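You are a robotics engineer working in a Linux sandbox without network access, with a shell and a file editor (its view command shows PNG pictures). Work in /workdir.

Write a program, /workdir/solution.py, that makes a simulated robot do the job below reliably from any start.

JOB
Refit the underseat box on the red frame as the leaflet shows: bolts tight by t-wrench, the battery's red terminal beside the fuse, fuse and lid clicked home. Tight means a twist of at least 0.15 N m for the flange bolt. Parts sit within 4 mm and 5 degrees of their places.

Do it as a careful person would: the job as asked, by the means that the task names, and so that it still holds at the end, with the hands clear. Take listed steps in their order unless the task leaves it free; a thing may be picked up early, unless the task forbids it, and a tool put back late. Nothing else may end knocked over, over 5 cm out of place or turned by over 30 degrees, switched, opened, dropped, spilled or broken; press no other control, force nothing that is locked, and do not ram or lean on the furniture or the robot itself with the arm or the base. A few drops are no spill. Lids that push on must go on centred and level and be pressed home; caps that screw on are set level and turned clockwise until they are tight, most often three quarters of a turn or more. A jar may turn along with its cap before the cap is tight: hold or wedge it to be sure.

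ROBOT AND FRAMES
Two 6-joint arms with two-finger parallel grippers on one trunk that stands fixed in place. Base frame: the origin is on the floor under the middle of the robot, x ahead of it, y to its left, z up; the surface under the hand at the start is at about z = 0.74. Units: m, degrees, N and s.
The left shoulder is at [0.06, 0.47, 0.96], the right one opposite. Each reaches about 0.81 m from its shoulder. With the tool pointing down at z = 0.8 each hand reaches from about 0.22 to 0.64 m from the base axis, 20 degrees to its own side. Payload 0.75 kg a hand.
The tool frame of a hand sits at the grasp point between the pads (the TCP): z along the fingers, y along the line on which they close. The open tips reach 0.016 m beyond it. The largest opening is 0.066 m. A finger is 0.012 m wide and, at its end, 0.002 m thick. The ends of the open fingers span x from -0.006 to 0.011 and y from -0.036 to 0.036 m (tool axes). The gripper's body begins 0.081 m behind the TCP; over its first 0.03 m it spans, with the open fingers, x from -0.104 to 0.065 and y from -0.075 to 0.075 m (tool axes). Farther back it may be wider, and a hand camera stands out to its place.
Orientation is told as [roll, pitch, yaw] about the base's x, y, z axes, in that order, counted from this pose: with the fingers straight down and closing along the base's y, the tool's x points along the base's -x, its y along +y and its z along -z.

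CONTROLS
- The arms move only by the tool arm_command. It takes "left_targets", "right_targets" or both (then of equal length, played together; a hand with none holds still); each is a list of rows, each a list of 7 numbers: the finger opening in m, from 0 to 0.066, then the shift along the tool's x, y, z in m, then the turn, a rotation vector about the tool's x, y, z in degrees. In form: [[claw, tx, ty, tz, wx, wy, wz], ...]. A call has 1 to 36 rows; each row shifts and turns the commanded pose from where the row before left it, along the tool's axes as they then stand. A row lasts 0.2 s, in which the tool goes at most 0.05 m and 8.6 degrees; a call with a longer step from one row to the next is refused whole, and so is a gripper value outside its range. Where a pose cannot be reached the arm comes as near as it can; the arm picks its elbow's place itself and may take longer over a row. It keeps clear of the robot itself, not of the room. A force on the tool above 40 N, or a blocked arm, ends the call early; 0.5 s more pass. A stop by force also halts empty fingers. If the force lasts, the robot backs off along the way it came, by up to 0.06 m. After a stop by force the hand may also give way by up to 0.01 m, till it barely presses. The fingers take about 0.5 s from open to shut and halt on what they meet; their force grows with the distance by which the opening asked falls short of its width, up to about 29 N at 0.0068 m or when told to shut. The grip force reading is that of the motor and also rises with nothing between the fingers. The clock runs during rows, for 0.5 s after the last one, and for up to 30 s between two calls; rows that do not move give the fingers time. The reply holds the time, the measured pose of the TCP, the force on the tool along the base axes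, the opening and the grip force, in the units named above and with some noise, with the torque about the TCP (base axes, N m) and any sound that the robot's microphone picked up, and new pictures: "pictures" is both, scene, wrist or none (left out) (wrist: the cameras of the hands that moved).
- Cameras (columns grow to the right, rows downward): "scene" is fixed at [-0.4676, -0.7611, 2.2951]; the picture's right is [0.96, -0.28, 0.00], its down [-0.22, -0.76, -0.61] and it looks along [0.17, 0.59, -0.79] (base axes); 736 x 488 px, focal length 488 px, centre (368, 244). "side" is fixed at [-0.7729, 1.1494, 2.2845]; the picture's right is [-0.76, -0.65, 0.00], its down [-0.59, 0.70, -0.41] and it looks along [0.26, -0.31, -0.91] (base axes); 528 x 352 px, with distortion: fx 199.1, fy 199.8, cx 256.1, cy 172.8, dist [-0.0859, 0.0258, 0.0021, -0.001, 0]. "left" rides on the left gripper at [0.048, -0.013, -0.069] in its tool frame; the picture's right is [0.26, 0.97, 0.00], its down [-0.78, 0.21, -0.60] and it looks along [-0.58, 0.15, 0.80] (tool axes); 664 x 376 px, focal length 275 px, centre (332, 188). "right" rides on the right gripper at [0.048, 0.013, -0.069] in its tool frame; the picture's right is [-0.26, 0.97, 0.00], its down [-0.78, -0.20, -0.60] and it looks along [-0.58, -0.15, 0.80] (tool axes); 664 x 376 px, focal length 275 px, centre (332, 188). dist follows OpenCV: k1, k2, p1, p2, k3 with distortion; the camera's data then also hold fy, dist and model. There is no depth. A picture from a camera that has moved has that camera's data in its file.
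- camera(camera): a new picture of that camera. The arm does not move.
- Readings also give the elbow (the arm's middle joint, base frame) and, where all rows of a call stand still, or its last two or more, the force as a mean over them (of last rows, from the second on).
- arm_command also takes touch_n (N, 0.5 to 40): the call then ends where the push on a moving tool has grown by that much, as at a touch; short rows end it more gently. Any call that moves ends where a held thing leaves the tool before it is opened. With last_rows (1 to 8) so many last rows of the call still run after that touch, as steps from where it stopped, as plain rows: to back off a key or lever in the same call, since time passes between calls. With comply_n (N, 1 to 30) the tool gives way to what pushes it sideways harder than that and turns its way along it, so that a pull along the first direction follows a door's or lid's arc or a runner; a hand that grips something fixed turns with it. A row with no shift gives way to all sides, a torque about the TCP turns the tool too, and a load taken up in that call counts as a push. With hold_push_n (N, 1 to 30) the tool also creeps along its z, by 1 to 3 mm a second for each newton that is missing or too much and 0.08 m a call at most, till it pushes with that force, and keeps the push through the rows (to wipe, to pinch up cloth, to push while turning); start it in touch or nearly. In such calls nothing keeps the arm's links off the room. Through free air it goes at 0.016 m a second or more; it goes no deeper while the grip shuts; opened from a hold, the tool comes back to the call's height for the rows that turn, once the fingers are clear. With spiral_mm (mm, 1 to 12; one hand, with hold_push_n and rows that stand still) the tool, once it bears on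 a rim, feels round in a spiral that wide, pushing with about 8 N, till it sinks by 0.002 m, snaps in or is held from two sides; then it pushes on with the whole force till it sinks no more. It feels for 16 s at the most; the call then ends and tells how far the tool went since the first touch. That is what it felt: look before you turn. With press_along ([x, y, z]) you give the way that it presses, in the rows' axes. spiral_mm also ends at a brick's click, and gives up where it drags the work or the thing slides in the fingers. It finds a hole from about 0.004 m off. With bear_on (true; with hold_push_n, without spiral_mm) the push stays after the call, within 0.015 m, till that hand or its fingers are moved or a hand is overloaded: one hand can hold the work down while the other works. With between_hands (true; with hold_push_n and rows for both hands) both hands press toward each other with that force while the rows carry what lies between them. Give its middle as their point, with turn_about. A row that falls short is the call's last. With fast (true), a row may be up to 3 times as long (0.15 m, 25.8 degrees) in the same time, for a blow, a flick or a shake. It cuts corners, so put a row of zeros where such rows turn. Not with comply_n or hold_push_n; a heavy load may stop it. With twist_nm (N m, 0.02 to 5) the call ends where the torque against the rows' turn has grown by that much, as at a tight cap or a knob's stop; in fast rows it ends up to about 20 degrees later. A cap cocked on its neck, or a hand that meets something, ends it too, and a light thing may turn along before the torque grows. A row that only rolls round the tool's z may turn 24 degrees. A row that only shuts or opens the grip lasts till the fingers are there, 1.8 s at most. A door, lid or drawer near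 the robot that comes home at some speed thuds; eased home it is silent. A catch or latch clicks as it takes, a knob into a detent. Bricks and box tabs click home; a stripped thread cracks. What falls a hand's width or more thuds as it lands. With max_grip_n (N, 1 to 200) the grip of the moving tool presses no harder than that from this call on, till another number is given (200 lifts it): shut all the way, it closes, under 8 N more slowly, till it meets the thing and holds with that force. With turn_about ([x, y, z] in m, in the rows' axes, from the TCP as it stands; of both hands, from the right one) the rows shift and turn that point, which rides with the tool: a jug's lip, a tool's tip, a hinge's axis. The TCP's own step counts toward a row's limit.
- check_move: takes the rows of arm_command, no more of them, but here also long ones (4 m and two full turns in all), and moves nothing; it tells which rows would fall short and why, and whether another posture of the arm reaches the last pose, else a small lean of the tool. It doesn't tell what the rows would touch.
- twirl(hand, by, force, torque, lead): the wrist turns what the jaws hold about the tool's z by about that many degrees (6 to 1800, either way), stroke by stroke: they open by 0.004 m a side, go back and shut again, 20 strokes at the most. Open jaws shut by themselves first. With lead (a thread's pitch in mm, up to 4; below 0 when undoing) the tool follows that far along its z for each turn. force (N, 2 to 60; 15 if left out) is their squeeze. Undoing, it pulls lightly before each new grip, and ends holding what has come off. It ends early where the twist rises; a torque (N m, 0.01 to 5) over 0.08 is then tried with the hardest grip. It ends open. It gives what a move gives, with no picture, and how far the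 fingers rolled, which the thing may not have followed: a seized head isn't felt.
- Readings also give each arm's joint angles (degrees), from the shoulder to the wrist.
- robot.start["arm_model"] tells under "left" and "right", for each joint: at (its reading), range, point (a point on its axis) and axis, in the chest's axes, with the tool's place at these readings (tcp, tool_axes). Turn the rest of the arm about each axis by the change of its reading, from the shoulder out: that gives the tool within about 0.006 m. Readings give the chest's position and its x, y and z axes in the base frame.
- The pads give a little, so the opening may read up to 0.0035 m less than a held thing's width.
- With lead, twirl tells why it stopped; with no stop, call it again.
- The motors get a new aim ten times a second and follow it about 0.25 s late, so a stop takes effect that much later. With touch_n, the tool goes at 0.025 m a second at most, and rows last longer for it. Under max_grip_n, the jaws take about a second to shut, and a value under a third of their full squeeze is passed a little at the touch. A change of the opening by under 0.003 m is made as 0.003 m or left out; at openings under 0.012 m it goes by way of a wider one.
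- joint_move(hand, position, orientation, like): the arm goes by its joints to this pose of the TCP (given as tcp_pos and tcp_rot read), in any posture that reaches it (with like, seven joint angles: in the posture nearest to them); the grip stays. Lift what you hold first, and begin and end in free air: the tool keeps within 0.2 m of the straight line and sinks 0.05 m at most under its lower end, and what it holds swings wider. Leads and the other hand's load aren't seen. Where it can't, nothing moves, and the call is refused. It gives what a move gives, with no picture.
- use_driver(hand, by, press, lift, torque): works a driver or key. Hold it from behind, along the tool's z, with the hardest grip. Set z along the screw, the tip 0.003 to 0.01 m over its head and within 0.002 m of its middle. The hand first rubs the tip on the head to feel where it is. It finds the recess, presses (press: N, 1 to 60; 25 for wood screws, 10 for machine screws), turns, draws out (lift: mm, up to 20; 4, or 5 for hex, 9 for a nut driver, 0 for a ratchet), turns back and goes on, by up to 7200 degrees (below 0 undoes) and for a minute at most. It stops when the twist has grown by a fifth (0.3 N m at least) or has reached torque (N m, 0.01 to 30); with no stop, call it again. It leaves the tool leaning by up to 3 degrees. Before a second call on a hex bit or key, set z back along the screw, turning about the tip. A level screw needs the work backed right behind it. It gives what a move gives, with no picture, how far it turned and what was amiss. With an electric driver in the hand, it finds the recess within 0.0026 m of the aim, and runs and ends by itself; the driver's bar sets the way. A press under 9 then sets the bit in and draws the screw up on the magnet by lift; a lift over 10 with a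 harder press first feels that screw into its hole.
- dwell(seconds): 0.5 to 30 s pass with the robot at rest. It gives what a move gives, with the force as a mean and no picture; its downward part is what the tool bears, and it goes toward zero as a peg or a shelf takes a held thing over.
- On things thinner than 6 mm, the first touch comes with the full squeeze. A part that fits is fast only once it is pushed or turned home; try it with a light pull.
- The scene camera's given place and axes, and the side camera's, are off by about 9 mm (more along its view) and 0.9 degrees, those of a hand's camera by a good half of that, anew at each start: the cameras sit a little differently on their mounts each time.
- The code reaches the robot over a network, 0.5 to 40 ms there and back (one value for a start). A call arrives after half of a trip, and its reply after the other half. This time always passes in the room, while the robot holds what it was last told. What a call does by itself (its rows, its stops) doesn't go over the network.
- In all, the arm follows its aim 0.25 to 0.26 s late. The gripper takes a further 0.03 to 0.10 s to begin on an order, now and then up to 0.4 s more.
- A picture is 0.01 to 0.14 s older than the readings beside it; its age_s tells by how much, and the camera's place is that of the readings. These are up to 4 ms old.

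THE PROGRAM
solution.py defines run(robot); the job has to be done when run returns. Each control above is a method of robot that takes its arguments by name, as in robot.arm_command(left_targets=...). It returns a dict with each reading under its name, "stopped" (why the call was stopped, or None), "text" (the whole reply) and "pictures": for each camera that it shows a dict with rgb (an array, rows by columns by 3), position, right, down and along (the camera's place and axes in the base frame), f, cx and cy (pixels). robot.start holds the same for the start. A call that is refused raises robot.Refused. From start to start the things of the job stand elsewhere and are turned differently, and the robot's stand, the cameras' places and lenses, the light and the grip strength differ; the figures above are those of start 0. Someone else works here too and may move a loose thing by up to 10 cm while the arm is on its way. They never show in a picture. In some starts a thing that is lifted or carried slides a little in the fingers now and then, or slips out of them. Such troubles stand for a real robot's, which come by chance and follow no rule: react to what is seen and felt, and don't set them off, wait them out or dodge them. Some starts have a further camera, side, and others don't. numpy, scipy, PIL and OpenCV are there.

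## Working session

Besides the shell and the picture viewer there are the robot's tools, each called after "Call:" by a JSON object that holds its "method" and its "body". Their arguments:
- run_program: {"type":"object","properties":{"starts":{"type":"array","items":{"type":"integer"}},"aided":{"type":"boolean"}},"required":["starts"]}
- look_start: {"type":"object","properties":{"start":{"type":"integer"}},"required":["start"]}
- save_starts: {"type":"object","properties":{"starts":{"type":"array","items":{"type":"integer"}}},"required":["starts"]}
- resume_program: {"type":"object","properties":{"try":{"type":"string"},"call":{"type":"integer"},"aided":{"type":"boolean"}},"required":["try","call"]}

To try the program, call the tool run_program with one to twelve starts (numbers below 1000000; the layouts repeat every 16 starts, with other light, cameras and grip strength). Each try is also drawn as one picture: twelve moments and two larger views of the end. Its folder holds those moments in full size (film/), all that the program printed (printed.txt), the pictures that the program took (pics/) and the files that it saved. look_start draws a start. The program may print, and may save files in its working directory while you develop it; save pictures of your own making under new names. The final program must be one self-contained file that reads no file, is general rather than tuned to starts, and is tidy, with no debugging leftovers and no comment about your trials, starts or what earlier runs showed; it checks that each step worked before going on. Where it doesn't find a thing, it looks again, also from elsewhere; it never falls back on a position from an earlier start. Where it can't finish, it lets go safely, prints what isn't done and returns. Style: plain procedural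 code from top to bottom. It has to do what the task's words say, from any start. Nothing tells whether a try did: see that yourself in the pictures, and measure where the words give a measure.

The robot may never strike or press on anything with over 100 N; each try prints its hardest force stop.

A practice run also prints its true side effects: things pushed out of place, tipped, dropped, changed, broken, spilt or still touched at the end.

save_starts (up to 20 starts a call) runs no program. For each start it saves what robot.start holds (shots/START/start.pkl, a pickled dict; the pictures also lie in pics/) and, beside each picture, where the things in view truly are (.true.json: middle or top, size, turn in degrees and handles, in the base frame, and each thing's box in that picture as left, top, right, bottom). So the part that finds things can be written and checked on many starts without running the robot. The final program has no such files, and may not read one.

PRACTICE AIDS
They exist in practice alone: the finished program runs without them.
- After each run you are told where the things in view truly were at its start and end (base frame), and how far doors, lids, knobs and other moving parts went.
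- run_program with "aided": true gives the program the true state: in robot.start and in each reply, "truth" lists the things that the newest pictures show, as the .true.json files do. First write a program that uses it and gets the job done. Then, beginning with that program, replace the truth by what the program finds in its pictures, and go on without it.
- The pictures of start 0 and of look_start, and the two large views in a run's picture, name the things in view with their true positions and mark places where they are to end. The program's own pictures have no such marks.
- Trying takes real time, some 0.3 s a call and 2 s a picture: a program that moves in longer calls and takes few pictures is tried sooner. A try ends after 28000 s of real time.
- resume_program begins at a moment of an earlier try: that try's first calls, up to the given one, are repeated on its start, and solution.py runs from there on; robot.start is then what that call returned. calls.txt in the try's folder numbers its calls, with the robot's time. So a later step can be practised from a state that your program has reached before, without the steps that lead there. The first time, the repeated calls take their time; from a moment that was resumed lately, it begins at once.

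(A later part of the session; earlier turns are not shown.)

```bash
cd /workdir; cat src/p9.py src/p9b.py; cat dev/dbg.py dev/stop.py dev/short.py
```

```text
# ------------------------------------------------------ the box and its parts

def hole(name, n, height):
    return at(PLACE[name], np.r_[HOLES[n], height] * MM)


def see_ring(views, model, point):
    """The middle of a hole or collar that is expected at a point."""
    T, score = refine(views, model, shift(point), [2, 2, 0.7, 0, 0, 0], (3, 2, 2, 1, 1, 0, 0, 0))
    print('   ring', ((T[:3, 3] - point) * 1000).round(1), round(score, 2))  # DBG
    if score < 0.15:
        raise Failed('a hole for a bolt is not seen')
    return T[:3, 3]


def see_box(x, tilt=0.3):
    """Look at the part of the box around x (mm), and note where the box is as seen from there."""
    views = look(at(PLACE['box'], np.array([x, 0, 105]) * MM), 0.2, 3, ('box', 'frame', 'battery'), (0, 40))
    B, score = refine(views, BOX, PLACE['box'], [2, 2, 3 * tilt, tilt, 0.7 * tilt, 0.5])
    print('   box', desc(B), round(score, 2), NOW['is']('box', B))  # DBG
    if score < SURE:
        raise Failed('the box is not seen on the frame')
    put('box', B)


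def fit_box():
    """Clear the frame, note where two of its holes are, and lower the box into it."""
    seat = level(PLACE['frame']) @ up(BOX_RISE * MM)
    for name in ['fuse'] + BOLTS:
        if name in WORLD and cv2.pointPolygonTest(np.float32(RIM), at(inv(seat), middle(name))[:2] / MM, True) > -45:
            fetch(name, [])
    for n in {0, 2} - set(THREADS):
        views = look(hole('frame', n, PLATE_TOP), 0.15, 3, ('frame',), (0, 35))
        THREADS[n] = see_ring(views, THREAD, hole('frame', n, PLATE_TOP)), views
    first, second = THREADS[0][0], THREADS[2][0]
    R = rz(bearing(second - first) - bearing(HOLES[2] - HOLES[0]))
    seat = pose(R, (first + second) / 2 - R @ np.r_[(HOLES[0] + HOLES[2]) / 2, PLATE_TOP - BOX_RISE] * MM)
    h, _ = fetch('box', [lifts(up(0.02) @ seat, 0.125)])
    for height in (0.135, 0.122, 0.075, 0.03):
        T = up(height) @ seat @ inv(ARM[h]['inside'])
        line(h, T, step=0.005)
        learn(h)
        settle(h, T, ARM[h]['centre'], 0.002, 0.15, 4)
        print('   box at', height, desc(inv(seat) @ held(h)), 'strain', strain(h, joints(h)))  # DBG
        if height > 0.1:
            check_hold(h)
    line(h, up(0.006) @ seat @ inv(ARM[h]['inside']), step=0.004)
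    put('box', seat)
    let_go(h, 0.012, 0.06)
    see_box(0, 0.8)
    if apart(PLACE['box'], seat) > 0.006 or angle(PLACE['box'], seat) > 2 or PLACE['box'][2, 3] > seat[2, 3] + 0.003:
        raise Failed('the box does not sit on the frame')
    FITTED.add('box')


def collar_error(n):
    """How far the n-th collar has to move to be over its hole, as seen from where the hole was seen."""
    thread, views = THREADS[n]
    park(OTHER[views[0]['hand']])
    above = thread + (COLLAR_TOP + BOX_RISE - PLATE_TOP) * MM * Z
    return (above - see_ring([look_again(view) for view in views], COLLAR, above)) * [1, 1, 0]


def drag_box(end, by):
    """Take the wall of the box near one of its ends, and shift it a little."""
    options = [(effort(h, 'box', lifts(PLACE['box'], 0.03), how, 0.014), h, how)
               for h in HANDS for how in wall_grips((105 * end, 120 * end), 4)]
    cost, h, how = min(options, key=lambda option: option[0])
    if np.isinf(cost):
        raise Failed('no hand reaches the end of the box')
    park(OTHER[h])
    T = PLACE['box'] @ how['tool']
    go_above(h, T, 0.03, 0.014)
    pinch(h, T, 0.014)
    slide = ((here(h) - T)[:3, 3] @ T[:3, 1]) * T[:3, 1]
    settle(h, shift((by - slide) * [1, 1, 0]) @ here(h), tolerance=0.0004, tries=5)
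    let_go(h, 0.014, 0.03)


def line_up_box():
    """Bring the collars of the box over the frame's holes."""
    for attempt in range(8):
        errors = {np.sign(HOLES[n][0]): collar_error(n) for n in THREADS}
        print('   line up', {k: (e * 1000).round(1) for k, e in errors.items()})  # DBG
        end = max(errors, key=lambda end: np.linalg.norm(errors[end]))
        if np.linalg.norm(errors[end]) < 0.0011 + 0.00015 * attempt:
            return
        see_box(140 * end)
        drag_box(end, 0.85 * errors[end])
    raise Failed('the box could not be lined up with the holes')


def start_bolt(n):
    """Set a bolt into the n-th hole and give it a first turn with the fingers."""
    name = BOLTS[n]
    collar = hole('box', n, COLLAR_TOP)
    seat = shift(see_ring(look(collar, 0.15, 3, ('box', 'frame'), (0, 40)), COLLAR, collar) + 0.0048 * Z)
    stages = (0, 0), (0, 20), (0, 40), (0.03, 40), (0.03, 20), (0.03, 0)
    endings = [[up(z) @ seat @ pose(rz(yaw - turn)) for z, turn in stages] for yaw in range(0, 360, 15)]
    h, way = fetch(name, endings)
    T = enter(h, way[0], 0.0052, 0.0065, 0.0012, 0.012, check_hold)
    foot = at(T, ARM[h]['inside'][:3, 3])
    qs = trace(h, ARM[h]['q'], [up(-0.003) @ about(foot, rz(-turn)) @ T for turn in range(5, 41, 5)])
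    if qs is None or not follow(h, qs):
        raise Failed('the %s cannot be turned' % name)
    print('   turned', desc(inv(seat) @ held(h)), NOW['spy'](h))  # DBG
    put(name, seat)
    let_go(h, 0.022, 0.03)
    views = look(middle(name), 0.13, 2, (name, 'box'), (25, 60))
    P, score = max((refine(views, BOLT, seat @ pose(rz(yaw)), [1, 1, 1, 3, 3, 8], solids=WORLD['box'])
                    for yaw in (0, 20, 40)), key=lambda fit: fit[1])
    print('   started', desc(inv(seat) @ P), round(score, 2), NOW['is'](name, P))  # DBG
    if score < 0.12 or slant(P[:3, 2]) > 8 or P[2, 3] > seat[2, 3] + 0.003:
        raise Failed('the %s does not stand in its hole' % name)
    put(name, pose(rz(bearing(P[:3, 0])), P[:3, 3]))
    FITTED.add(name)


def press_home(h, T):
    """Lower the held thing to T and push it straight down, harder each time, until it is heard to click."""
    clicks = NOW['clicks']
    line(h, T, step=0.003)
    q = ARM[h]['q']
    down = torques(h, q, -Z, PAD)
    for force in range(4, 29, 4):
        send(h, [aim(h, q, np.clip(down / 0.05, -1, 1)) + np.degrees(force * down / STIFFNESS)] * 3)
        print('   press', force, desc(held(h)), NOW['read'][h + '_wrist_force'], NOW['read'][h + '_ft_torque'])  # DBG
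        if NOW['clicks'] > clicks:
            return
    raise Failed('the %s does not click home' % ARM[h]['thing'])


def fit_battery():
    """The battery's red terminal is at its low y, as is the fuse in the box."""
    see_box(-110)
    seat = PLACE['box'] @ shift(np.array([-111.9, 0, 4.4]) * MM)
    h, _ = fetch('battery', [lifts(up(0.015) @ seat, 0.1)])
    T = enter(h, seat, 0.0296, 0.006, 0.002, 0.04, check_hold)
    low = next((z for z in (0.002, 0.005, 0.008, 0.012)
                if least_room(h, straight(h, ARM[h]['q'], up(z) @ T), 0.044, ('load',), 0.002) > 0.001), 0.015)
    line(h, up(low) @ T, step=0.004)
    print('   lowered', low, desc(inv(seat) @ held(h)), NOW['spy'](h))  # DBG
    put('battery', seat)
    let_go(h, 0.046, 0.05)
    views = look(middle('battery') + 0.045 * Z, 0.2, 2, ('box', 'battery'))
    P, score = refine(views, BATTERY, seat, [2, 2, 3, 2, 2, 2], solids=WORLD['box'])
    print('   fitted', desc(inv(seat) @ P), round(score, 2), NOW['is']('battery', P))  # DBG
    if score < 0.15 or apart(P @ up(0.07), seat @ up(0.07)) > 0.004 or angle(P, seat) > 4:
        raise Failed('the battery does not sit in its well')
    FITTED.add('battery')


def fit_fuse():
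    see_box(SOCKET[0])
    h, way = fetch('fuse', [lifts(PLACE['box'] @ pose(rz(yaw), (SOCKET - 14 * Z) * MM), 0.06) for yaw in (0, 180)])
    seat = up(-0.003) @ way[0]
    press_home(h, enter(h, seat, 0.011, 0.008, 0.0008, 0.015, check_hold))
    put('fuse', seat)
    FITTED.add('fuse')
    let_go(h, 0.03, 0.06)


def fit_lid():
    see_box(-107)
    seat = PLACE['box'] @ shift(np.array([-107, 0, 99.5]) * MM)
    h, _ = fetch('lid', [lifts(seat, 0.04)])
    I = ARM[h]['inside']
    line(h, up(0.014) @ seat @ inv(I), step=0.008)
    learn(h)
    settle(h, up(0.013) @ seat @ inv(I), I[:3, 3], 0.0005, 0.06)
    press_home(h, seat @ inv(I))
    put('lid', seat)
    FITTED.add('lid')
    let_go(h, 0.026, 0.04)


# ------------------------------------------------------------------ the job

def set_down(h):
    """Lower the held thing straight down onto whatever is under it, and let go."""
    name = ARM[h]['thing']
    points = np.r_[at(held(h), kind(name).get('body', outline(name))), at(here(h), hand_points(opening(h)))]
    drop = next(z for z in np.arange(0, 1, 0.002) if distances(points - z * Z).min() < 0.001)
    line(h, up(-drop) @ here(h), step=0.005)
    put(name, held(h))
    let_go(h, min(opening(h) + 0.012, 0.066), 0.03)


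def recover():
    """After a mishap: put down what is held, or note where it was lost, and get the hands clear."""
    for name in ('unseen', 'astray'):
        WORLD.pop(name, None)
    for h in HANDS:
        name = ARM[h]['thing']
        if name and opening(h) < 0.0015:
            PLACE[name] = held(h)
            hold(h)
        elif name and name != 'wrench':
            try:
                places = rest_places(name, held(h)[:3, 3])
                put_down(h, (places + [where_taken(h)])[ways_on(h, [], places, 0).argmin()])
            except Failed:
                if ARM[h]['thing']:
                    set_down(h)
        if not ARM[h]['thing']:
            grip(h, min(opening(h) + 0.012, 0.066))
            park(h)


STEPS = [('finding the things', explore, ()), ('the box on the frame', fit_box, ()),
         ('lining up the box', line_up_box, ()),
         *[('starting %s' % name, start_bolt, (n,)) for n, name in enumerate(BOLTS)],
         *[('tightening %s' % name, tighten, (n,)) for n, name in enumerate(BOLTS)],
         ('the wrench back in its stand', return_wrench, ()),
         ('the battery', fit_battery, ()), ('the fuse', fit_fuse, ()), ('the lid', fit_lid, ())]


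def do(step, arguments):
    """Do a step, trying again after a mishap; tells if it got done."""
    for attempt in range(5):
        NOW['chance'] = attempt
        try:
            if attempt:
                recover()
            step(*arguments)
            return True
        except (Failed, NOW['robot'].Refused) as trouble:
            print('Trouble:', trouble)
    return False


def run(robot):
    begin(robot)
    left = list(STEPS)
    while left and do(*left[0][1:]):
        left.pop(0)
    do(recover, ())
    print('Not done: ' + ', '.join(what for what, _, _ in left) if left else 'Done.')
import pickle,time,traceback
np.set_printoptions(suppress=True,linewidth=200,precision=3)
import builtins
_DBG=open('debug.txt','w',buffering=1)
def print(*a,**k):
    builtins.print(*a,file=_DBG)
    if a and str(a[0]).startswith(('Not done','Done','RESULT')): builtins.print(*[str(x)[:600] for x in a])
    if a and a[0]=='Trouble:': TROUBLES.append(str(a[1])[:70])
TROUBLES=[];LOG=[];EXTRA=[];PICS=[];SEEN=set()
_call,_snap=call,snap
def call(control,**kw):
    r=_call(control,**kw)
    if 'truth' in r: NOW['truth']=r['truth']
    for l in r['text'].split('\n'):
        k=l.split(':')[0]
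        if not any(s in k for s in('_tcp','_force','_torque','_gap','_joint','_elbow','chest','allow a turn','mean force','age_s','camera','picture','taken','stops so far')) and k!='t' and l.strip(): print('   [%d %s] %s'%(BASE[0]+len(LOG)+1,control,l[:300]))
    LOG.append((control,kw,{k:v for k,v in r.items() if k not in('pictures',)}))
    return r
def snap(h):
    v=_snap(h);v['call']=len(LOG);v['truth']=NOW.get('truth');v['t']=NOW['read']['t'];v['other']=joints(OTHER[h]);PICS.append({k:x for k,x in v.items() if k not in('rgb','free')});return v
def dump():
    pickle.dump(dict(log=LOG,pics=PICS,arm=ARM,world=WORLD,place=PLACE,extra=EXTRA,now={k:v for k,v in NOW.items() if k not in('robot','is','spy')}),open('log.pkl','wb'))
def desc(T): return '%s tilt %.1f az %.1f yaw %.1f'%((T[:3,3]*1000).round(1),slant(T[:3,2]),bearing(T[:3,2]),bearing(T[:3,0]))
def show(tag,h):
    r=NOW['read'];print('[%d]'%len(LOG),tag,'t',r['t'],'pad',(at(here(h),PAD)*1000).round(1),'miss',((at(here(h),PAD)-at(goal(h),PAD))*1000).round(1),'dq',(joints(h)-ARM[h]['q']).round(1),'F',r[h+'_wrist_force'],'M',r[h+'_ft_torque'],'gap',r[h+'_finger_gap'],r[h+'_finger_force'])
def tell(*names):
    for t in NOW.get('truth') or []:
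        if any(n in t['name'] for n in names): print('   truth',t['name'],t['centre'],t['yaw'],t['tilt'],{k:v for k,v in t.items() if k not in('name','centre','yaw','tilt','size','box','foot_top_z')})
_settle=settle
def settle(h,T,point=PAD,*a,**k):
    n=len(LOG);r=_settle(h,T,point,*a,**k)
    print('   settle',r,len(LOG)-n,((at(here(h),point)-at(T,point))*1000).round(1),rvec((here(h)@inv(T))[:3,:3]).round(1));return r
NAMES={'box':'underseat box','battery':'slim battery','lid':'battery lid','fuse':'fuse block','bolt':'flange bolt','wrench':'short t-wrench'}
def truly(name,P):
    "nearest true thing of that kind in the recent pictures"
    n=name.split()[0];m=KIND[n]['model']['points'];c=at(P,(m.min(0)+m.max(0))/2)
    for v in PICS[::-1][:12]:
        L=[(np.linalg.norm(c-t['centre']),i,t) for i,t in enumerate(v['truth'] or []) if t['name']==NAMES[n]]
        if L and min(L)[0]<0.03:
            t=min(L)[2];return '| TRUE off %s yaw %.0f tilt %.0f'%(((c-t['centre'])*1000).round(1),t['yaw'],t['tilt'])
    return '| none'
def spy(h):
    if 'truth' not in NOW: return ''
    snap(h);return truly(ARM[h]['thing'],held(h))
NOW['extra']=EXTRA;NOW['is']=truly;NOW['spy']=spy
import glob,os
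BASE=[0];STOP=[99];TRIES=[9]
_do=do
def state(): return dict(arm=ARM,world=WORLD,place=PLACE,fitted=FITTED,threads={n:(p,[{k:v[k] for k in('hand','q')} for v in V]) for n,(p,V) in THREADS.items()},now={k:v for k,v in NOW.items() if k not in('robot','is','spy','extra')},random=RANDOM.bit_generator.state)
def do(step,arguments):
    k=next((i for i,s in enumerate(STEPS) if s[1:]==(step,arguments)),-1)
    if k>=0:
        call('dwell',seconds=0.5)
        pickle.dump(dict(state(),k=k,calls=BASE[0]+len(LOG)),open('ck_%02d.pkl'%k,'wb'))
    print('== step',k,STEPS[k][0] if k>=0 else 'end','call',BASE[0]+len(LOG),'t',NOW['read']['t'],'cpu %.0f'%time.process_time(),'pics',len(PICS),time.strftime('%H:%M:%S'))
    if k>=STOP[0]: return False
    def traced(*a):
        try: step(*a)
        except Failed: print(''.join(traceback.format_exc().splitlines(True)[3::2][:0]),[f.name for f in traceback.extract_tb(sys.exc_info()[2])]);raise
    n=[0]
    def limited(*a):
        n[0]+=1
        if n[0]>TRIES[0] and k>=0: raise KeyboardInterrupt
        traced(*a)
    try: return _do(limited,arguments)
    except KeyboardInterrupt: return False
import sys
_run,_begin=run,begin
def resume(robot):
    for f in sorted(glob.glob('/workdir/runs/*/ck_*.pkl'),key=os.path.getmtime)[::-1]:
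        D=pickle.load(open(f,'rb'));r=D['now']['read']
        if abs(r['t']-robot.start['t'])<0.35 and np.abs(np.subtract(r['left_tcp_pos'],robot.start['left_tcp_pos'])).max()<0.002:
            ARM.update(D['arm']);WORLD.update(D['world']);PLACE.update(D['place']);FITTED.update(D['fitted']);THREADS.update(D.get('threads',{}));NOW.update(D['now']);RANDOM.bit_generator.state=D['random']
            NOW.update(robot=robot,read=robot.start);cv2.setNumThreads(1);BASE[0]=D['calls'];print('resumed',f);return D['k']
    raise RuntimeError('no checkpoint at %s'%robot.start['t'])
def run(robot):
    try:
        if robot.start['t']==0: return _run(robot)
        left=STEPS[resume(robot):]
        while left and do(*left[0][1:]): left.pop(0)
        do(recover,())
        print('Not done: '+left[0][0] if left else 'Done.')
    except BaseException: print(traceback.format_exc());raise
    finally:
        print('RESULT t',NOW['read']['t'],'cpu %.0f'%time.process_time(),'calls',len(LOG),'pics',len(PICS),'troubles',TROUBLES);dump()
STOP[0]=99;TRIES[0]=3
STEPS[2:12]=[]
```

```bash
cd /workdir; cat src/p9a.py; cat dev/off.py
```

```text
# --------------------------------------------------------------- the wrench

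SHAFT = 0.113, 0.0047                      # the height of the grip on the shaft, and the shaft's tool z in it
BAR = 0.1595, 0.022                        # the same for the grip along the bar
TWIST = 0.28                               # N m; a bolt is tight from 0.15 on
UNLADEN = 'wrench', 'load', 'other arm'    # left out when the room round the wrench is judged


def beside(W, azimuth, height, depth):
    """The pose of a level tool that points along an azimuth and has the wrench at W between its fingers."""
    return W @ tool_on(pointing(azimuth - bearing(W[:3, 0]), 90), Z * height, np.array([PAD[0], 0, depth]))


def over(h, point, azimuth):
    """The tool's pose that holds the wrench upright on a point while it points along an azimuth."""
    T = inv(ARM[h]['inside'])
    return pose(rz(azimuth - bearing(T[:3, 2])), point) @ T


def sweep(h, point):
    """The lowest and the highest azimuth between which a hand can swing round the wrench on a point."""
    spans = [[]]
    for azimuth in bearing(point - SHOULDER[h]) + np.arange(-87, 88, 3):
        qs = [posture(h, beside(shift(point), azimuth, *where), 4) for where in (SHAFT, BAR)]
        if all(q is not None and q[4] < -12 and clearance(h, q, 0.066, UNLADEN) > 0.004 for q in qs):
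            spans[-1].append(azimuth)
        else:
            spans.append([])
    span = max(spans, key=len)
    if len(span) < 22:
        raise Failed('the %s hand has no room to turn the wrench' % h)
    return span[0], span[-1]


def swing(h, point, azimuth, gap=None, **options):
    """Turn the tool about the upright line through a point until it points along an azimuth."""
    T = goal(h)
    by = wrap(azimuth - bearing(T[:3, 2]))
    qs = trace(h, ARM[h]['q'], [about(point, rz(turn)) @ T for turn in np.linspace(0, by, int(abs(by) / 6) + 2)[1:]])
    if qs is None:
        raise Failed('the %s hand cannot swing the wrench' % h)
    return follow(h, qs, gap, **options)


def see_wrench(views, W, spread, solids=(), slid=0):
    """The wrench's pose near W. It may have slid down by `slid` mm, and its bar may be turned any way
    unless `spread` leaves no doubt of that."""
    def evidence(W, drops, blur):
        changes, stem = -np.outer(drops, [*W[:3, 2], 0, 0, 0]), block(W, (-6.5, 6.5), (-6.5, 6.5), (0, 154))
        return sum((scores - 0.05) * weight for scores, weight in (
            edge_scores(views, STEM, W, changes, blur, solids), edge_scores(views, HANDLE, W, changes, blur, [stem, *solids])))

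    W = refine(views, STEM, W, np.multiply(spread, [1, 1, 0, 1, 1, 0]), (3, 2, 1), solids)[0]
    yaws, drops = np.arange(-90, 90, 4) if spread[5] else [0], np.arange(-3, slid + 4, 1.5)
    table = np.float32([evidence(W @ pose(rz(yaw)), drops, 2) for yaw in yaws])
    table -= np.add.outer(0.05 * np.abs(yaws), 0.15 * np.abs(drops))
    fits = [refine(views, WRENCH, W @ pose(rz(yaws[i]), -drops[j] * MM * Z), np.multiply(spread, 0.7), (2, 1, 1, 0, 0), solids)
            for i, j in peaks(table - table.min() + 1, 5)[:4]]
    W, score = max(fits, key=lambda fit: evidence(fit[0], [0], 0)[0] - 0.05 * angle(fit[0], W) - 150 * apart(fit[0], W))
    print('   wrench', desc(W), round(score, 2), NOW['is']('wrench', W))  # DBG
    if score < 0.18:
        raise Failed('the wrench is not seen')
    return W


def check_wrench(h, turn=0):
    """See with both hands' cameras how the wrench sits in one of them: it may have slid or swung."""
    if not 0.004 < opening(h) < 0.012:
        raise Failed('the wrench is not in the hand')
    other, T, swings = snap(OTHER[h]), here(h), np.arange(-40, 41, 2)
    views = [snap(h), dict(other, camera=NOW['watch'] @ other['camera'])]
    fingers, pads = finger_solids(T, opening(h)), at(T, [PAD[0], 0, SHAFT[1]])
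    scores = edge_scores(views, STEM, held(h), np.outer(swings, [0, 0, 0, *T[:3, 1]]), 2, fingers, pads)[0]
    W = about(pads, rot(T[:3, 1], swings[np.argmax(scores - 0.002 * np.abs(swings))])) @ held(h)
    slack = (BAR[0] - at(inv(W), pads)[2]) / MM
    carry(h, 'wrench', inv(T) @ see_wrench(views, W, [1.5, 1.5, 2, 1.5, 1.5, turn], fingers, slack))


def watch_bar(h):
    """Have the other hand look down on the wrench in a hand."""
    NOW['watch'] = np.eye(4)
    if look(at(held(h), 0.13 * Z), 0.25, 1, (), (25, 62), OTHER[h]):
        check_wrench(h, 4)
    park(OTHER[h])


def watch_socket(h, point, name):
    """Have the other hand watch the socket near a point. The thing there shows by how much its camera is off."""
    views = look(point + 0.04 * Z, 0.17, 1, (), (50, 90), OTHER[h])
    if not views:
        raise Failed('the %s hand cannot watch the wrench' % OTHER[h])
    P, score = refine(views, kind(name)['model'], PLACE[name], [0.8, 0.8, 0.8, 0, 0, 1], (1, 1, 0, 0, 0))
    print('   watch', ((P - PLACE[name])[:3, 3] * 1000).round(1), round(score, 2), [np.linalg.norm(v['camera'][:3, 3] - point).round(3) for v in views])  # DBG
    NOW['watch'] = shift((PLACE[name] - P)[:3, 3] * (score > 0.15))
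    check_wrench(h)


def grasp_shaft(h):
    """Shut the fingers, which are round the shaft, on the wrench."""
    if not 0.004 < grip(h, 0) < 0.012:
        raise Failed('the fingers missed the wrench')
    I = inv(here(h)) @ PLACE['wrench']
    shaft = at(I, at(inv(I), PAD) * Z)
    carry(h, 'wrench', shift(-shaft[1] * Y) @ about(shaft, rz(wrap(180 - bearing(I[:3, 2])))) @ I)


def reach_wrench(h, azimuth, height=SHAFT[0]):
    """Come to the upright wrench from the side, and take it by its shaft."""
    T = beside(PLACE['wrench'], azimuth, height, SHAFT[1])
    travel(h, solve(h, T @ up(-0.06), posture(h, T), 1.5), 0.066)
    put('wrench', see_wrench([snap(h)], PLACE['wrench'], [1, 1, 0.5, 0.5, 0.5, 0]))
    T = beside(PLACE['wrench'], azimuth, height, SHAFT[1])
    line(h, T, 0.026, step=0.008)
    learn(h)
    settle(h, T, tolerance=0.001, lever=0.05, tries=4)
    grasp_shaft(h)


def leave_wrench(h):
    """Open the fingers and back away from the upright wrench."""
    put('wrench', held(h))
    hold(h)
    follow(h, [joints(h)], 0.026)
    line(h, goal(h) @ up(-0.06), step=0.01)


def best_azimuth(h, point):
    """The azimuth from which a hand best comes to the wrench on a point and lifts it, in sight of the other."""
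    def cost(azimuth):
        T = beside(shift(point), azimuth, *SHAFT)
        q = posture(h, T, 6)
        way = None if q is None else trace(h, q, [T @ up(-0.03), T @ up(-0.06), T @ up(-0.03), up(0.04) @ T, up(0.1) @ T])
        room = least_room(h, way, 0.066, UNLADEN)
        turned = abs(azimuth - radial) + 0.3 * SIDE[h] * azimuth
        return turned - 5000 * min(room, 0.02) + 3 * max(0, 30 - abs(0 if q is None else q[4]))

    radial = bearing(point - SHOULDER[h])
    return min(radial + np.arange(-100, 101, 10), key=cost)


def get_wrench(h):
    """Have the wrench in a hand: from where it stands, and by way of the other hand if that is nearer to it."""
    if all(ARM[g]['thing'] != 'wrench' for g in HANDS):
        views = look(middle('wrench'), 0.22, 3, ('wrench',), (20, 70))
        put('wrench', see_wrench(views, PLACE['wrench'], [1.5, 1.5, 1, 1, 1, 4]))
        point = PLACE['wrench'][:3, 3]
        if apart(PLACE['stand'], PLACE['wrench']) < 0.02:
            put('stand', refine(views, STAND, PLACE['stand'], [1.5, 1.5, 0.5, 0, 0, 1], solids=WORLD['wrench'])[0])
            print('   stand', desc(PLACE['stand']))  # DBG
        g = 'left' if point[1] > 0 else 'right'
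        reach_wrench(g, best_azimuth(g, point))
        line(g, up(0.1) @ goal(g), step=0.008)
    g = OTHER[h]
    if ARM[g]['thing'] == 'wrench':
        point = np.array([0.36, 0, PLACE['box'][2, 3] + 0.18])
        travel(g, posture(g, over(g, point, -65 * SIDE[g])))
        watch_bar(g)
        put('wrench', held(g))
        reach_wrench(h, -65 * SIDE[h], min(at(inv(ARM[g]['inside']), PAD)[2] - 0.032, SHAFT[0]))
        leave_wrench(g)
        del WORLD['wrench']
        park(g)


def engage(h, name, azimuth):
    """Set the socket on the head of a bolt, flats to flats, with the hand within 30 degrees of an azimuth."""
    point = at(PLACE[name], 0.0015 * Z)
    go_above(h, over(h, point, azimuth), 0.075)
    watch_bar(h)
    W = over(h, point, azimuth) @ ARM[h]['inside']
    W = W @ pose(rz(wrap(bearing(PLACE[name][:3, 0]) - bearing(W[:3, 0]), 60)))
    line(h, up(0.03) @ W @ inv(ARM[h]['inside']), step=0.01)
    watch_socket(h, point, name)
    enter(h, W, 0.0075, 0.008, 0.0013, 0.03, check_wrench, (11, -11, 23, -23))
    put('wrench', pose(rz(bearing(held(h)[:3, 0])), point))
    hold(h)
    follow(h, [joints(h)], 0.026)
    park(OTHER[h])
    line(h, beside(PLACE['wrench'], bearing(goal(h)[:3, 2]), *SHAFT))
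    see_bar(h, name)


def see_bar(h, name, azimuth=None):
    """Open the hand wide and note how the wrench and the bolt under it are turned, if need be as also seen
    from another azimuth. Gives the bar's bearing."""
    grip(h, 0.066)
    views = [snap(h)]
    if azimuth is not None:
        swing(h, PLACE['wrench'][:3, 3], azimuth)
        views.append(snap(h))
    yaw = bearing(see_wrench(views, PLACE['wrench'], [1, 1, 1, 1, 1, 3])[:3, 0])
    put('wrench', pose(rz(yaw), PLACE['wrench'][:3, 3]))
    put(name, pose(rz(yaw + 5), PLACE[name][:3, 3]))
    return yaw


def clockwise(before, after):
    """How far the bar has been turned between two of its bearings."""
    return (before - after + 25) % 180 - 25


def run_down(h, name, low, high):
    """Spin the wrench by its shaft, stroke by stroke, until it slips in the fingers."""
    point = PLACE['wrench'][:3, 3]
    for stroke in range(int(3000 / (high - low))):
        before = bearing(PLACE['wrench'][:3, 0])
        swing(h, point, high, 0.026)
        learn(h)
        grip(h, 0)
        swing(h, point, low)
        gap = opening(h)  # DBG
        short = clockwise(before, see_bar(h, name)) < 0.75 * (high - low)
        print('   stroke', stroke, round(clockwise(before, bearing(PLACE['wrench'][:3, 0]))), round(high - low), gap)  # DBG
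        if short and clockwise(before, see_bar(h, name, low + 50)) < 0.75 * (high - low):
            return
    raise Failed('the bolt does not seat')


def pull_bar(h, name, azimuth, low):
    """Take the wrench along its bar and turn it toward `low`. Tells if the twist came to be enough, and how
    far the wrench has turned."""
    point = PLACE['wrench'][:3, 3]
    T = beside(PLACE['wrench'], azimuth, *BAR)
    swing(h, point, azimuth, 0.066)
    line(h, up(SHAFT[0] - BAR[0]) @ T)
    line(h, T, step=0.01)
    learn(h)
    settle(h, T, tolerance=0.001, lever=0.05, tries=3)
    if not 0.006 < grip(h, 0) < 0.012:
        raise Failed('the fingers missed the bar')
    ran = swing(h, point, low, twist_nm=TWIST)
    print('   pulled', ran, round(azimuth - bearing(here(h)[:3, 2])), round(azimuth - low), opening(h), NOW['read'][h + '_ft_torque'])  # DBG
    follow(h, [joints(h)], 0.066)
    line(h, beside(PLACE['wrench'], bearing(goal(h)[:3, 2]), SHAFT[0], BAR[1]), step=0.01)
    line(h, beside(PLACE['wrench'], bearing(goal(h)[:3, 2]), *SHAFT))
    return not ran, clockwise(azimuth, see_bar(h, name, azimuth + 5))


def lift_wrench(h, azimuth):
    """Take the wrench by its shaft and lift it off the bolt."""
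    swing(h, PLACE['wrench'][:3, 3], azimuth, 0.026)
    learn(h)
    settle(h, beside(PLACE['wrench'], azimuth, *SHAFT), tolerance=0.001, lever=0.05, tries=3)
    grasp_shaft(h)
    line(h, up(0.075) @ goal(h), step=0.005)


def tighten(n):
    """Run the n-th bolt down with the wrench, and tighten it by the bar."""
    name = BOLTS[n]
    h = 'left' if PLACE[name][1, 3] > PLACE['box'][1, 3] else 'right'
    get_wrench(h)
    place = PLACE[name][:2, 3]
    seated = np.r_[place, hole('box', n, COLLAR_TOP)[2]]
    low, high = sweep(h, seated)
    centre = (low + high) / 2
    print('   sweep', low, high)  # DBG
    engage(h, name, centre)
    stops, turned = 0, 0
    for attempt in range(10):
        if not attempt or turned > 70:
            run_down(h, name, max(low, centre - 57), min(high, centre + 57))
            turned = 0
        put('wrench', pose(PLACE['wrench'][:3, :3], seated + 0.0015 * Z))
        put(name, pose(PLACE[name][:3, :3], seated))
        azimuth = low + (bearing(PLACE['wrench'][:3, 0]) - low) % 180
        if not low + 40 < azimuth < high:
            turn = -60 if azimuth - 60 > low + 40 and azimuth - 60 < high else 60
            lift_wrench(h, centre - turn / 2)
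            engage(h, name, centre + turn / 2)
            continue
        stopped, more = pull_bar(h, name, azimuth, max(low, azimuth - 55))
        stops, turned = stops + stopped, turned + more
        print('   tight?', stops, round(turned))  # DBG
        if stopped and (turned > 20 or stops > 1):
            return lift_wrench(h, centre)
    raise Failed('the %s does not get tight' % name)


def return_wrench():
    h = 'left' if PLACE['stand'][1, 3] > 0 else 'right'
    get_wrench(h)
    point = at(PLACE['stand'], STAND_FLOOR * MM * Z)
    azimuth = best_azimuth(h, point)
    go_above(h, over(h, point, azimuth), 0.115)
    watch_bar(h)
    line(h, up(0.07) @ over(h, point, azimuth), step=0.01)
    watch_socket(h, point + 0.05 * Z, 'stand')
    W = over(h, point, azimuth) @ ARM[h]['inside']
    T = enter(h, W, (STAND_TOP - STAND_FLOOR) * MM, 0.008, 0.0016, 0.1, check_wrench)
    line(h, up(0.001) @ T, step=0.006)
    print('   in stand', desc(inv(W) @ held(h)), NOW['spy'](h))  # DBG
    leave_wrench(h)
    if see_wrench([snap(h)], W, [1, 1, 2, 1.5, 1.5, 3])[2, 3] > point[2] + 0.01:
        raise Failed('the wrench does not stand in its stand')
"offline access to the program's functions"
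import pickle,sys,glob,time,json
for _f in sorted(glob.glob('/workdir/src/p*.py')): exec(compile(open(_f).read(),_f,'exec'))
exec(open('/workdir/dev/c0.py').read().split('def cal0')[0])
np.set_printoptions(precision=4,suppress=True,linewidth=200)
class Dummy:
    def __init__(s,n): s.start=pickle.load(open(f'/workdir/shots/{n}/start.pkl','rb'))
    Refused=RuntimeError
    def joint_move(s,**k): return s.start
def cal0():
    for h in HANDS: ARM[h]['base'],ARM[h]['offsets'],ARM[h]['mount']=[np.array(a) for a in CAL0[h]]
begin(Dummy(0));cal0()
def rundir(run): return glob.glob('/workdir/runs/%03d_*'%int(run))[0] if str(run).isdigit() else '/workdir/runs/'+run
def oldviews(run,calls=None):
    L=pickle.load(open(rundir(run)+'/log.pkl','rb'));V=[]
    for i,(n,kw,e,cmd) in enumerate(L):
        if 't' in e: NOW['read']=e
        for h,p in e.get('pictures',{}).items():
            if h in HANDS and (calls is None or i in calls): V.append(place_view(dict(hand=h,rgb=p['rgb'],q=joints(h),gap=opening(h),call=i)))
    return V
def gam(im,g=0.7): return (255*(im/255)**g).astype(np.uint8)
def overlay(v,model,T,size=300,margin=12,g=0.8,solids=(),col=(0,255,0)):
    P,n,w=seen_edges(v,model,T,solids);al=project(v['camera'],at(T,model['points']))
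    c=np.clip((al.min(0)+al.max(0))/2,0,[663,375]);r=min(np.ptp(al,axis=0).max()/2+margin,330);s=size/(2*r)
    M=np.array([[s,0,size/2-s*c[0]],[0,s,size/2-s*c[1]]])
    im=cv2.warpAffine(gam(v['rgb'],g),M,(size,size),flags=cv2.INTER_CUBIC)
    for p in project(v['camera'],P)*s+M[:,2]: cv2.circle(im,tuple(np.clip(p*4,-9999,9999).round().astype(int).tolist()),4,col,-1,shift=2)
    return im
def sheet(ims,cols=4,sc=1,labels=None,out='/workdir/tmp/a.png'):
    ims=[cv2.resize(np.ascontiguousarray(i),None,fx=sc,fy=sc,interpolation=cv2.INTER_AREA if sc<1 else cv2.INTER_CUBIC) for i in ims]
    h=max(i.shape[0] for i in ims);w=max(i.shape[1] for i in ims)
    M=np.zeros((h*((len(ims)+cols-1)//cols),w*cols,3),np.uint8)
    for j,i in enumerate(ims):
        if i.ndim==2: i=np.dstack([i]*3)
        i=i.copy()
        if labels is not None: cv2.putText(i,str(labels[j]),(3,14),0,0.5,(255,255,0),1)
        M[(j//cols)*h:(j//cols)*h+i.shape[0],(j%cols)*w:(j%cols)*w+i.shape[1]]=i
    cv2.imwrite(out,M[:,:,::-1])
def desc(T): return '%s tilt %.1f az %.1f yaw %.1f'%((T[:3,3]*1000).round(1),slant(T[:3,2]),bearing(T[:3,2]),bearing(T[:3,0]))
def load(run,only=None):
    D=pickle.load(open(rundir(run)+'/log.pkl','rb'));ARM.update(D['arm']);[ARM[h].setdefault('bias',np.zeros(3)) for h in HANDS];WORLD.clear();WORLD.update(D['world']);NOW.update(D['now'])
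    PLACE.clear();PLACE.update(D.get('place',{}));TENSORS.clear();NOW['extra']=D.get('extra')
    F=sorted((f for f in glob.glob(rundir(run)+'/pics/*t.png')),key=lambda f:int(f.split('/')[-1].split('_')[0]))[-len(D['pics']):]
    for i,v in enumerate(D['pics']):
        v['number']=(run,i)
        if 'rgb' not in v and (only is None or only(v)): v['rgb']=cv2.imread(F[i])[:,:,::-1].copy();assert v['hand'] in F[i]
        if 'rgb' in v: v['free']=free_pixels(v['hand'],v['gap'])
    return D['pics'],D['log']
def views0():
    "the 153 calibrated views of start 0 before anything was moved"
    V,R,*_=pickle.load(open('/workdir/tmp/kba_full.pkl','rb'));W=[]
    for v,T in zip(V,R[0]): W.append(dict(hand=v['h'],rgb=v['rgb'],camera=T,gap=v['gap'],free=free_pixels(v['h'],v['gap']),call=len(W)))
    return W
def seeing(V,p,far=0.3,border=40):
    out=[]
    for v in V:
        u=project(v['camera'],p);d=np.linalg.norm(v['camera'][:3,3]-p)
        if d<far and border<u[0]<664-border and border<u[1]<376-border and v['free'][int(u[1]),int(u[0])] and (p-v['camera'][:3,3])@v['camera'][:3,2]>0: out.append((d,len(out),v))
    return [v for _,_,v in sorted(out)]
def fitdims(groups,build,p,spread,steps=(1,0.5,0.25),solids=()):
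    "groups: list of [views,T]"
    p=dict(p)
    def sc(p):
        m=build(**p);return np.mean([edge_scores(V,m,T,np.zeros((1,6)),0,solids)[0][0] for V,T in groups])
    for st in steps:
        for g in groups: g[1]=refine(g[0],build(**p),g[1],spread,(1,0,0,0),solids)[0]
        best=sc(p)
        for k in p:
            for d in(st,-st):
                while True:
                    n=dict(p);n[k]+=d;s=sc(n)
                    if s<=best: break
                    p,best=n,s
        print(p,round(best,4),[desc(g[1]) for g in groups])
    return p
def ortho(v,O,ex,ey,w,h,res):
    W,H=int(w/res),int(h/res);T=v['camera']
    A=np.c_[np.array(ex)*res,np.array(ey)*res,np.array(O)-np.array(ex)*res*(W-1)/2-np.array(ey)*res*(H-1)/2-T[:3,3]]
    return cv2.warpPerspective(v['rgb'],LENS@T[:3,:3].T@A,(W,H),flags=cv2.INTER_CUBIC|cv2.WARP_INVERSE_MAP)
def grid(im,res,step=0.01,c=(0,0),sg=(1,1)):
    im=im.copy();H,W=im.shape[:2]
    us=[[(int(round((k*step-c[ax])*sg[ax]/res+(N-1)/2)),k) for k in range(-200,200)] for ax,N in((0,W),(1,H))]
    for ax,N in((0,W),(1,H)):
        us[ax]=[(u,k) for u,k in us[ax] if 0<=u<N]
        for u,k in us[ax]:
            if k%2==0: cv2.putText(im,str(int(round(k*step*1000))),(u-10,12) if ax==0 else (2,u+4),0,0.35,(0,255,255),1)
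    for u,_ in us[0]:
        for w,_ in us[1]: im[w,u]=(0,255,0)
    return im
import builtins
pr=builtins.print
def quiet():
    builtins.print=lambda *a,**k:None;NOW['is']=lambda *a:'';NOW['spy']=lambda *a:''
```

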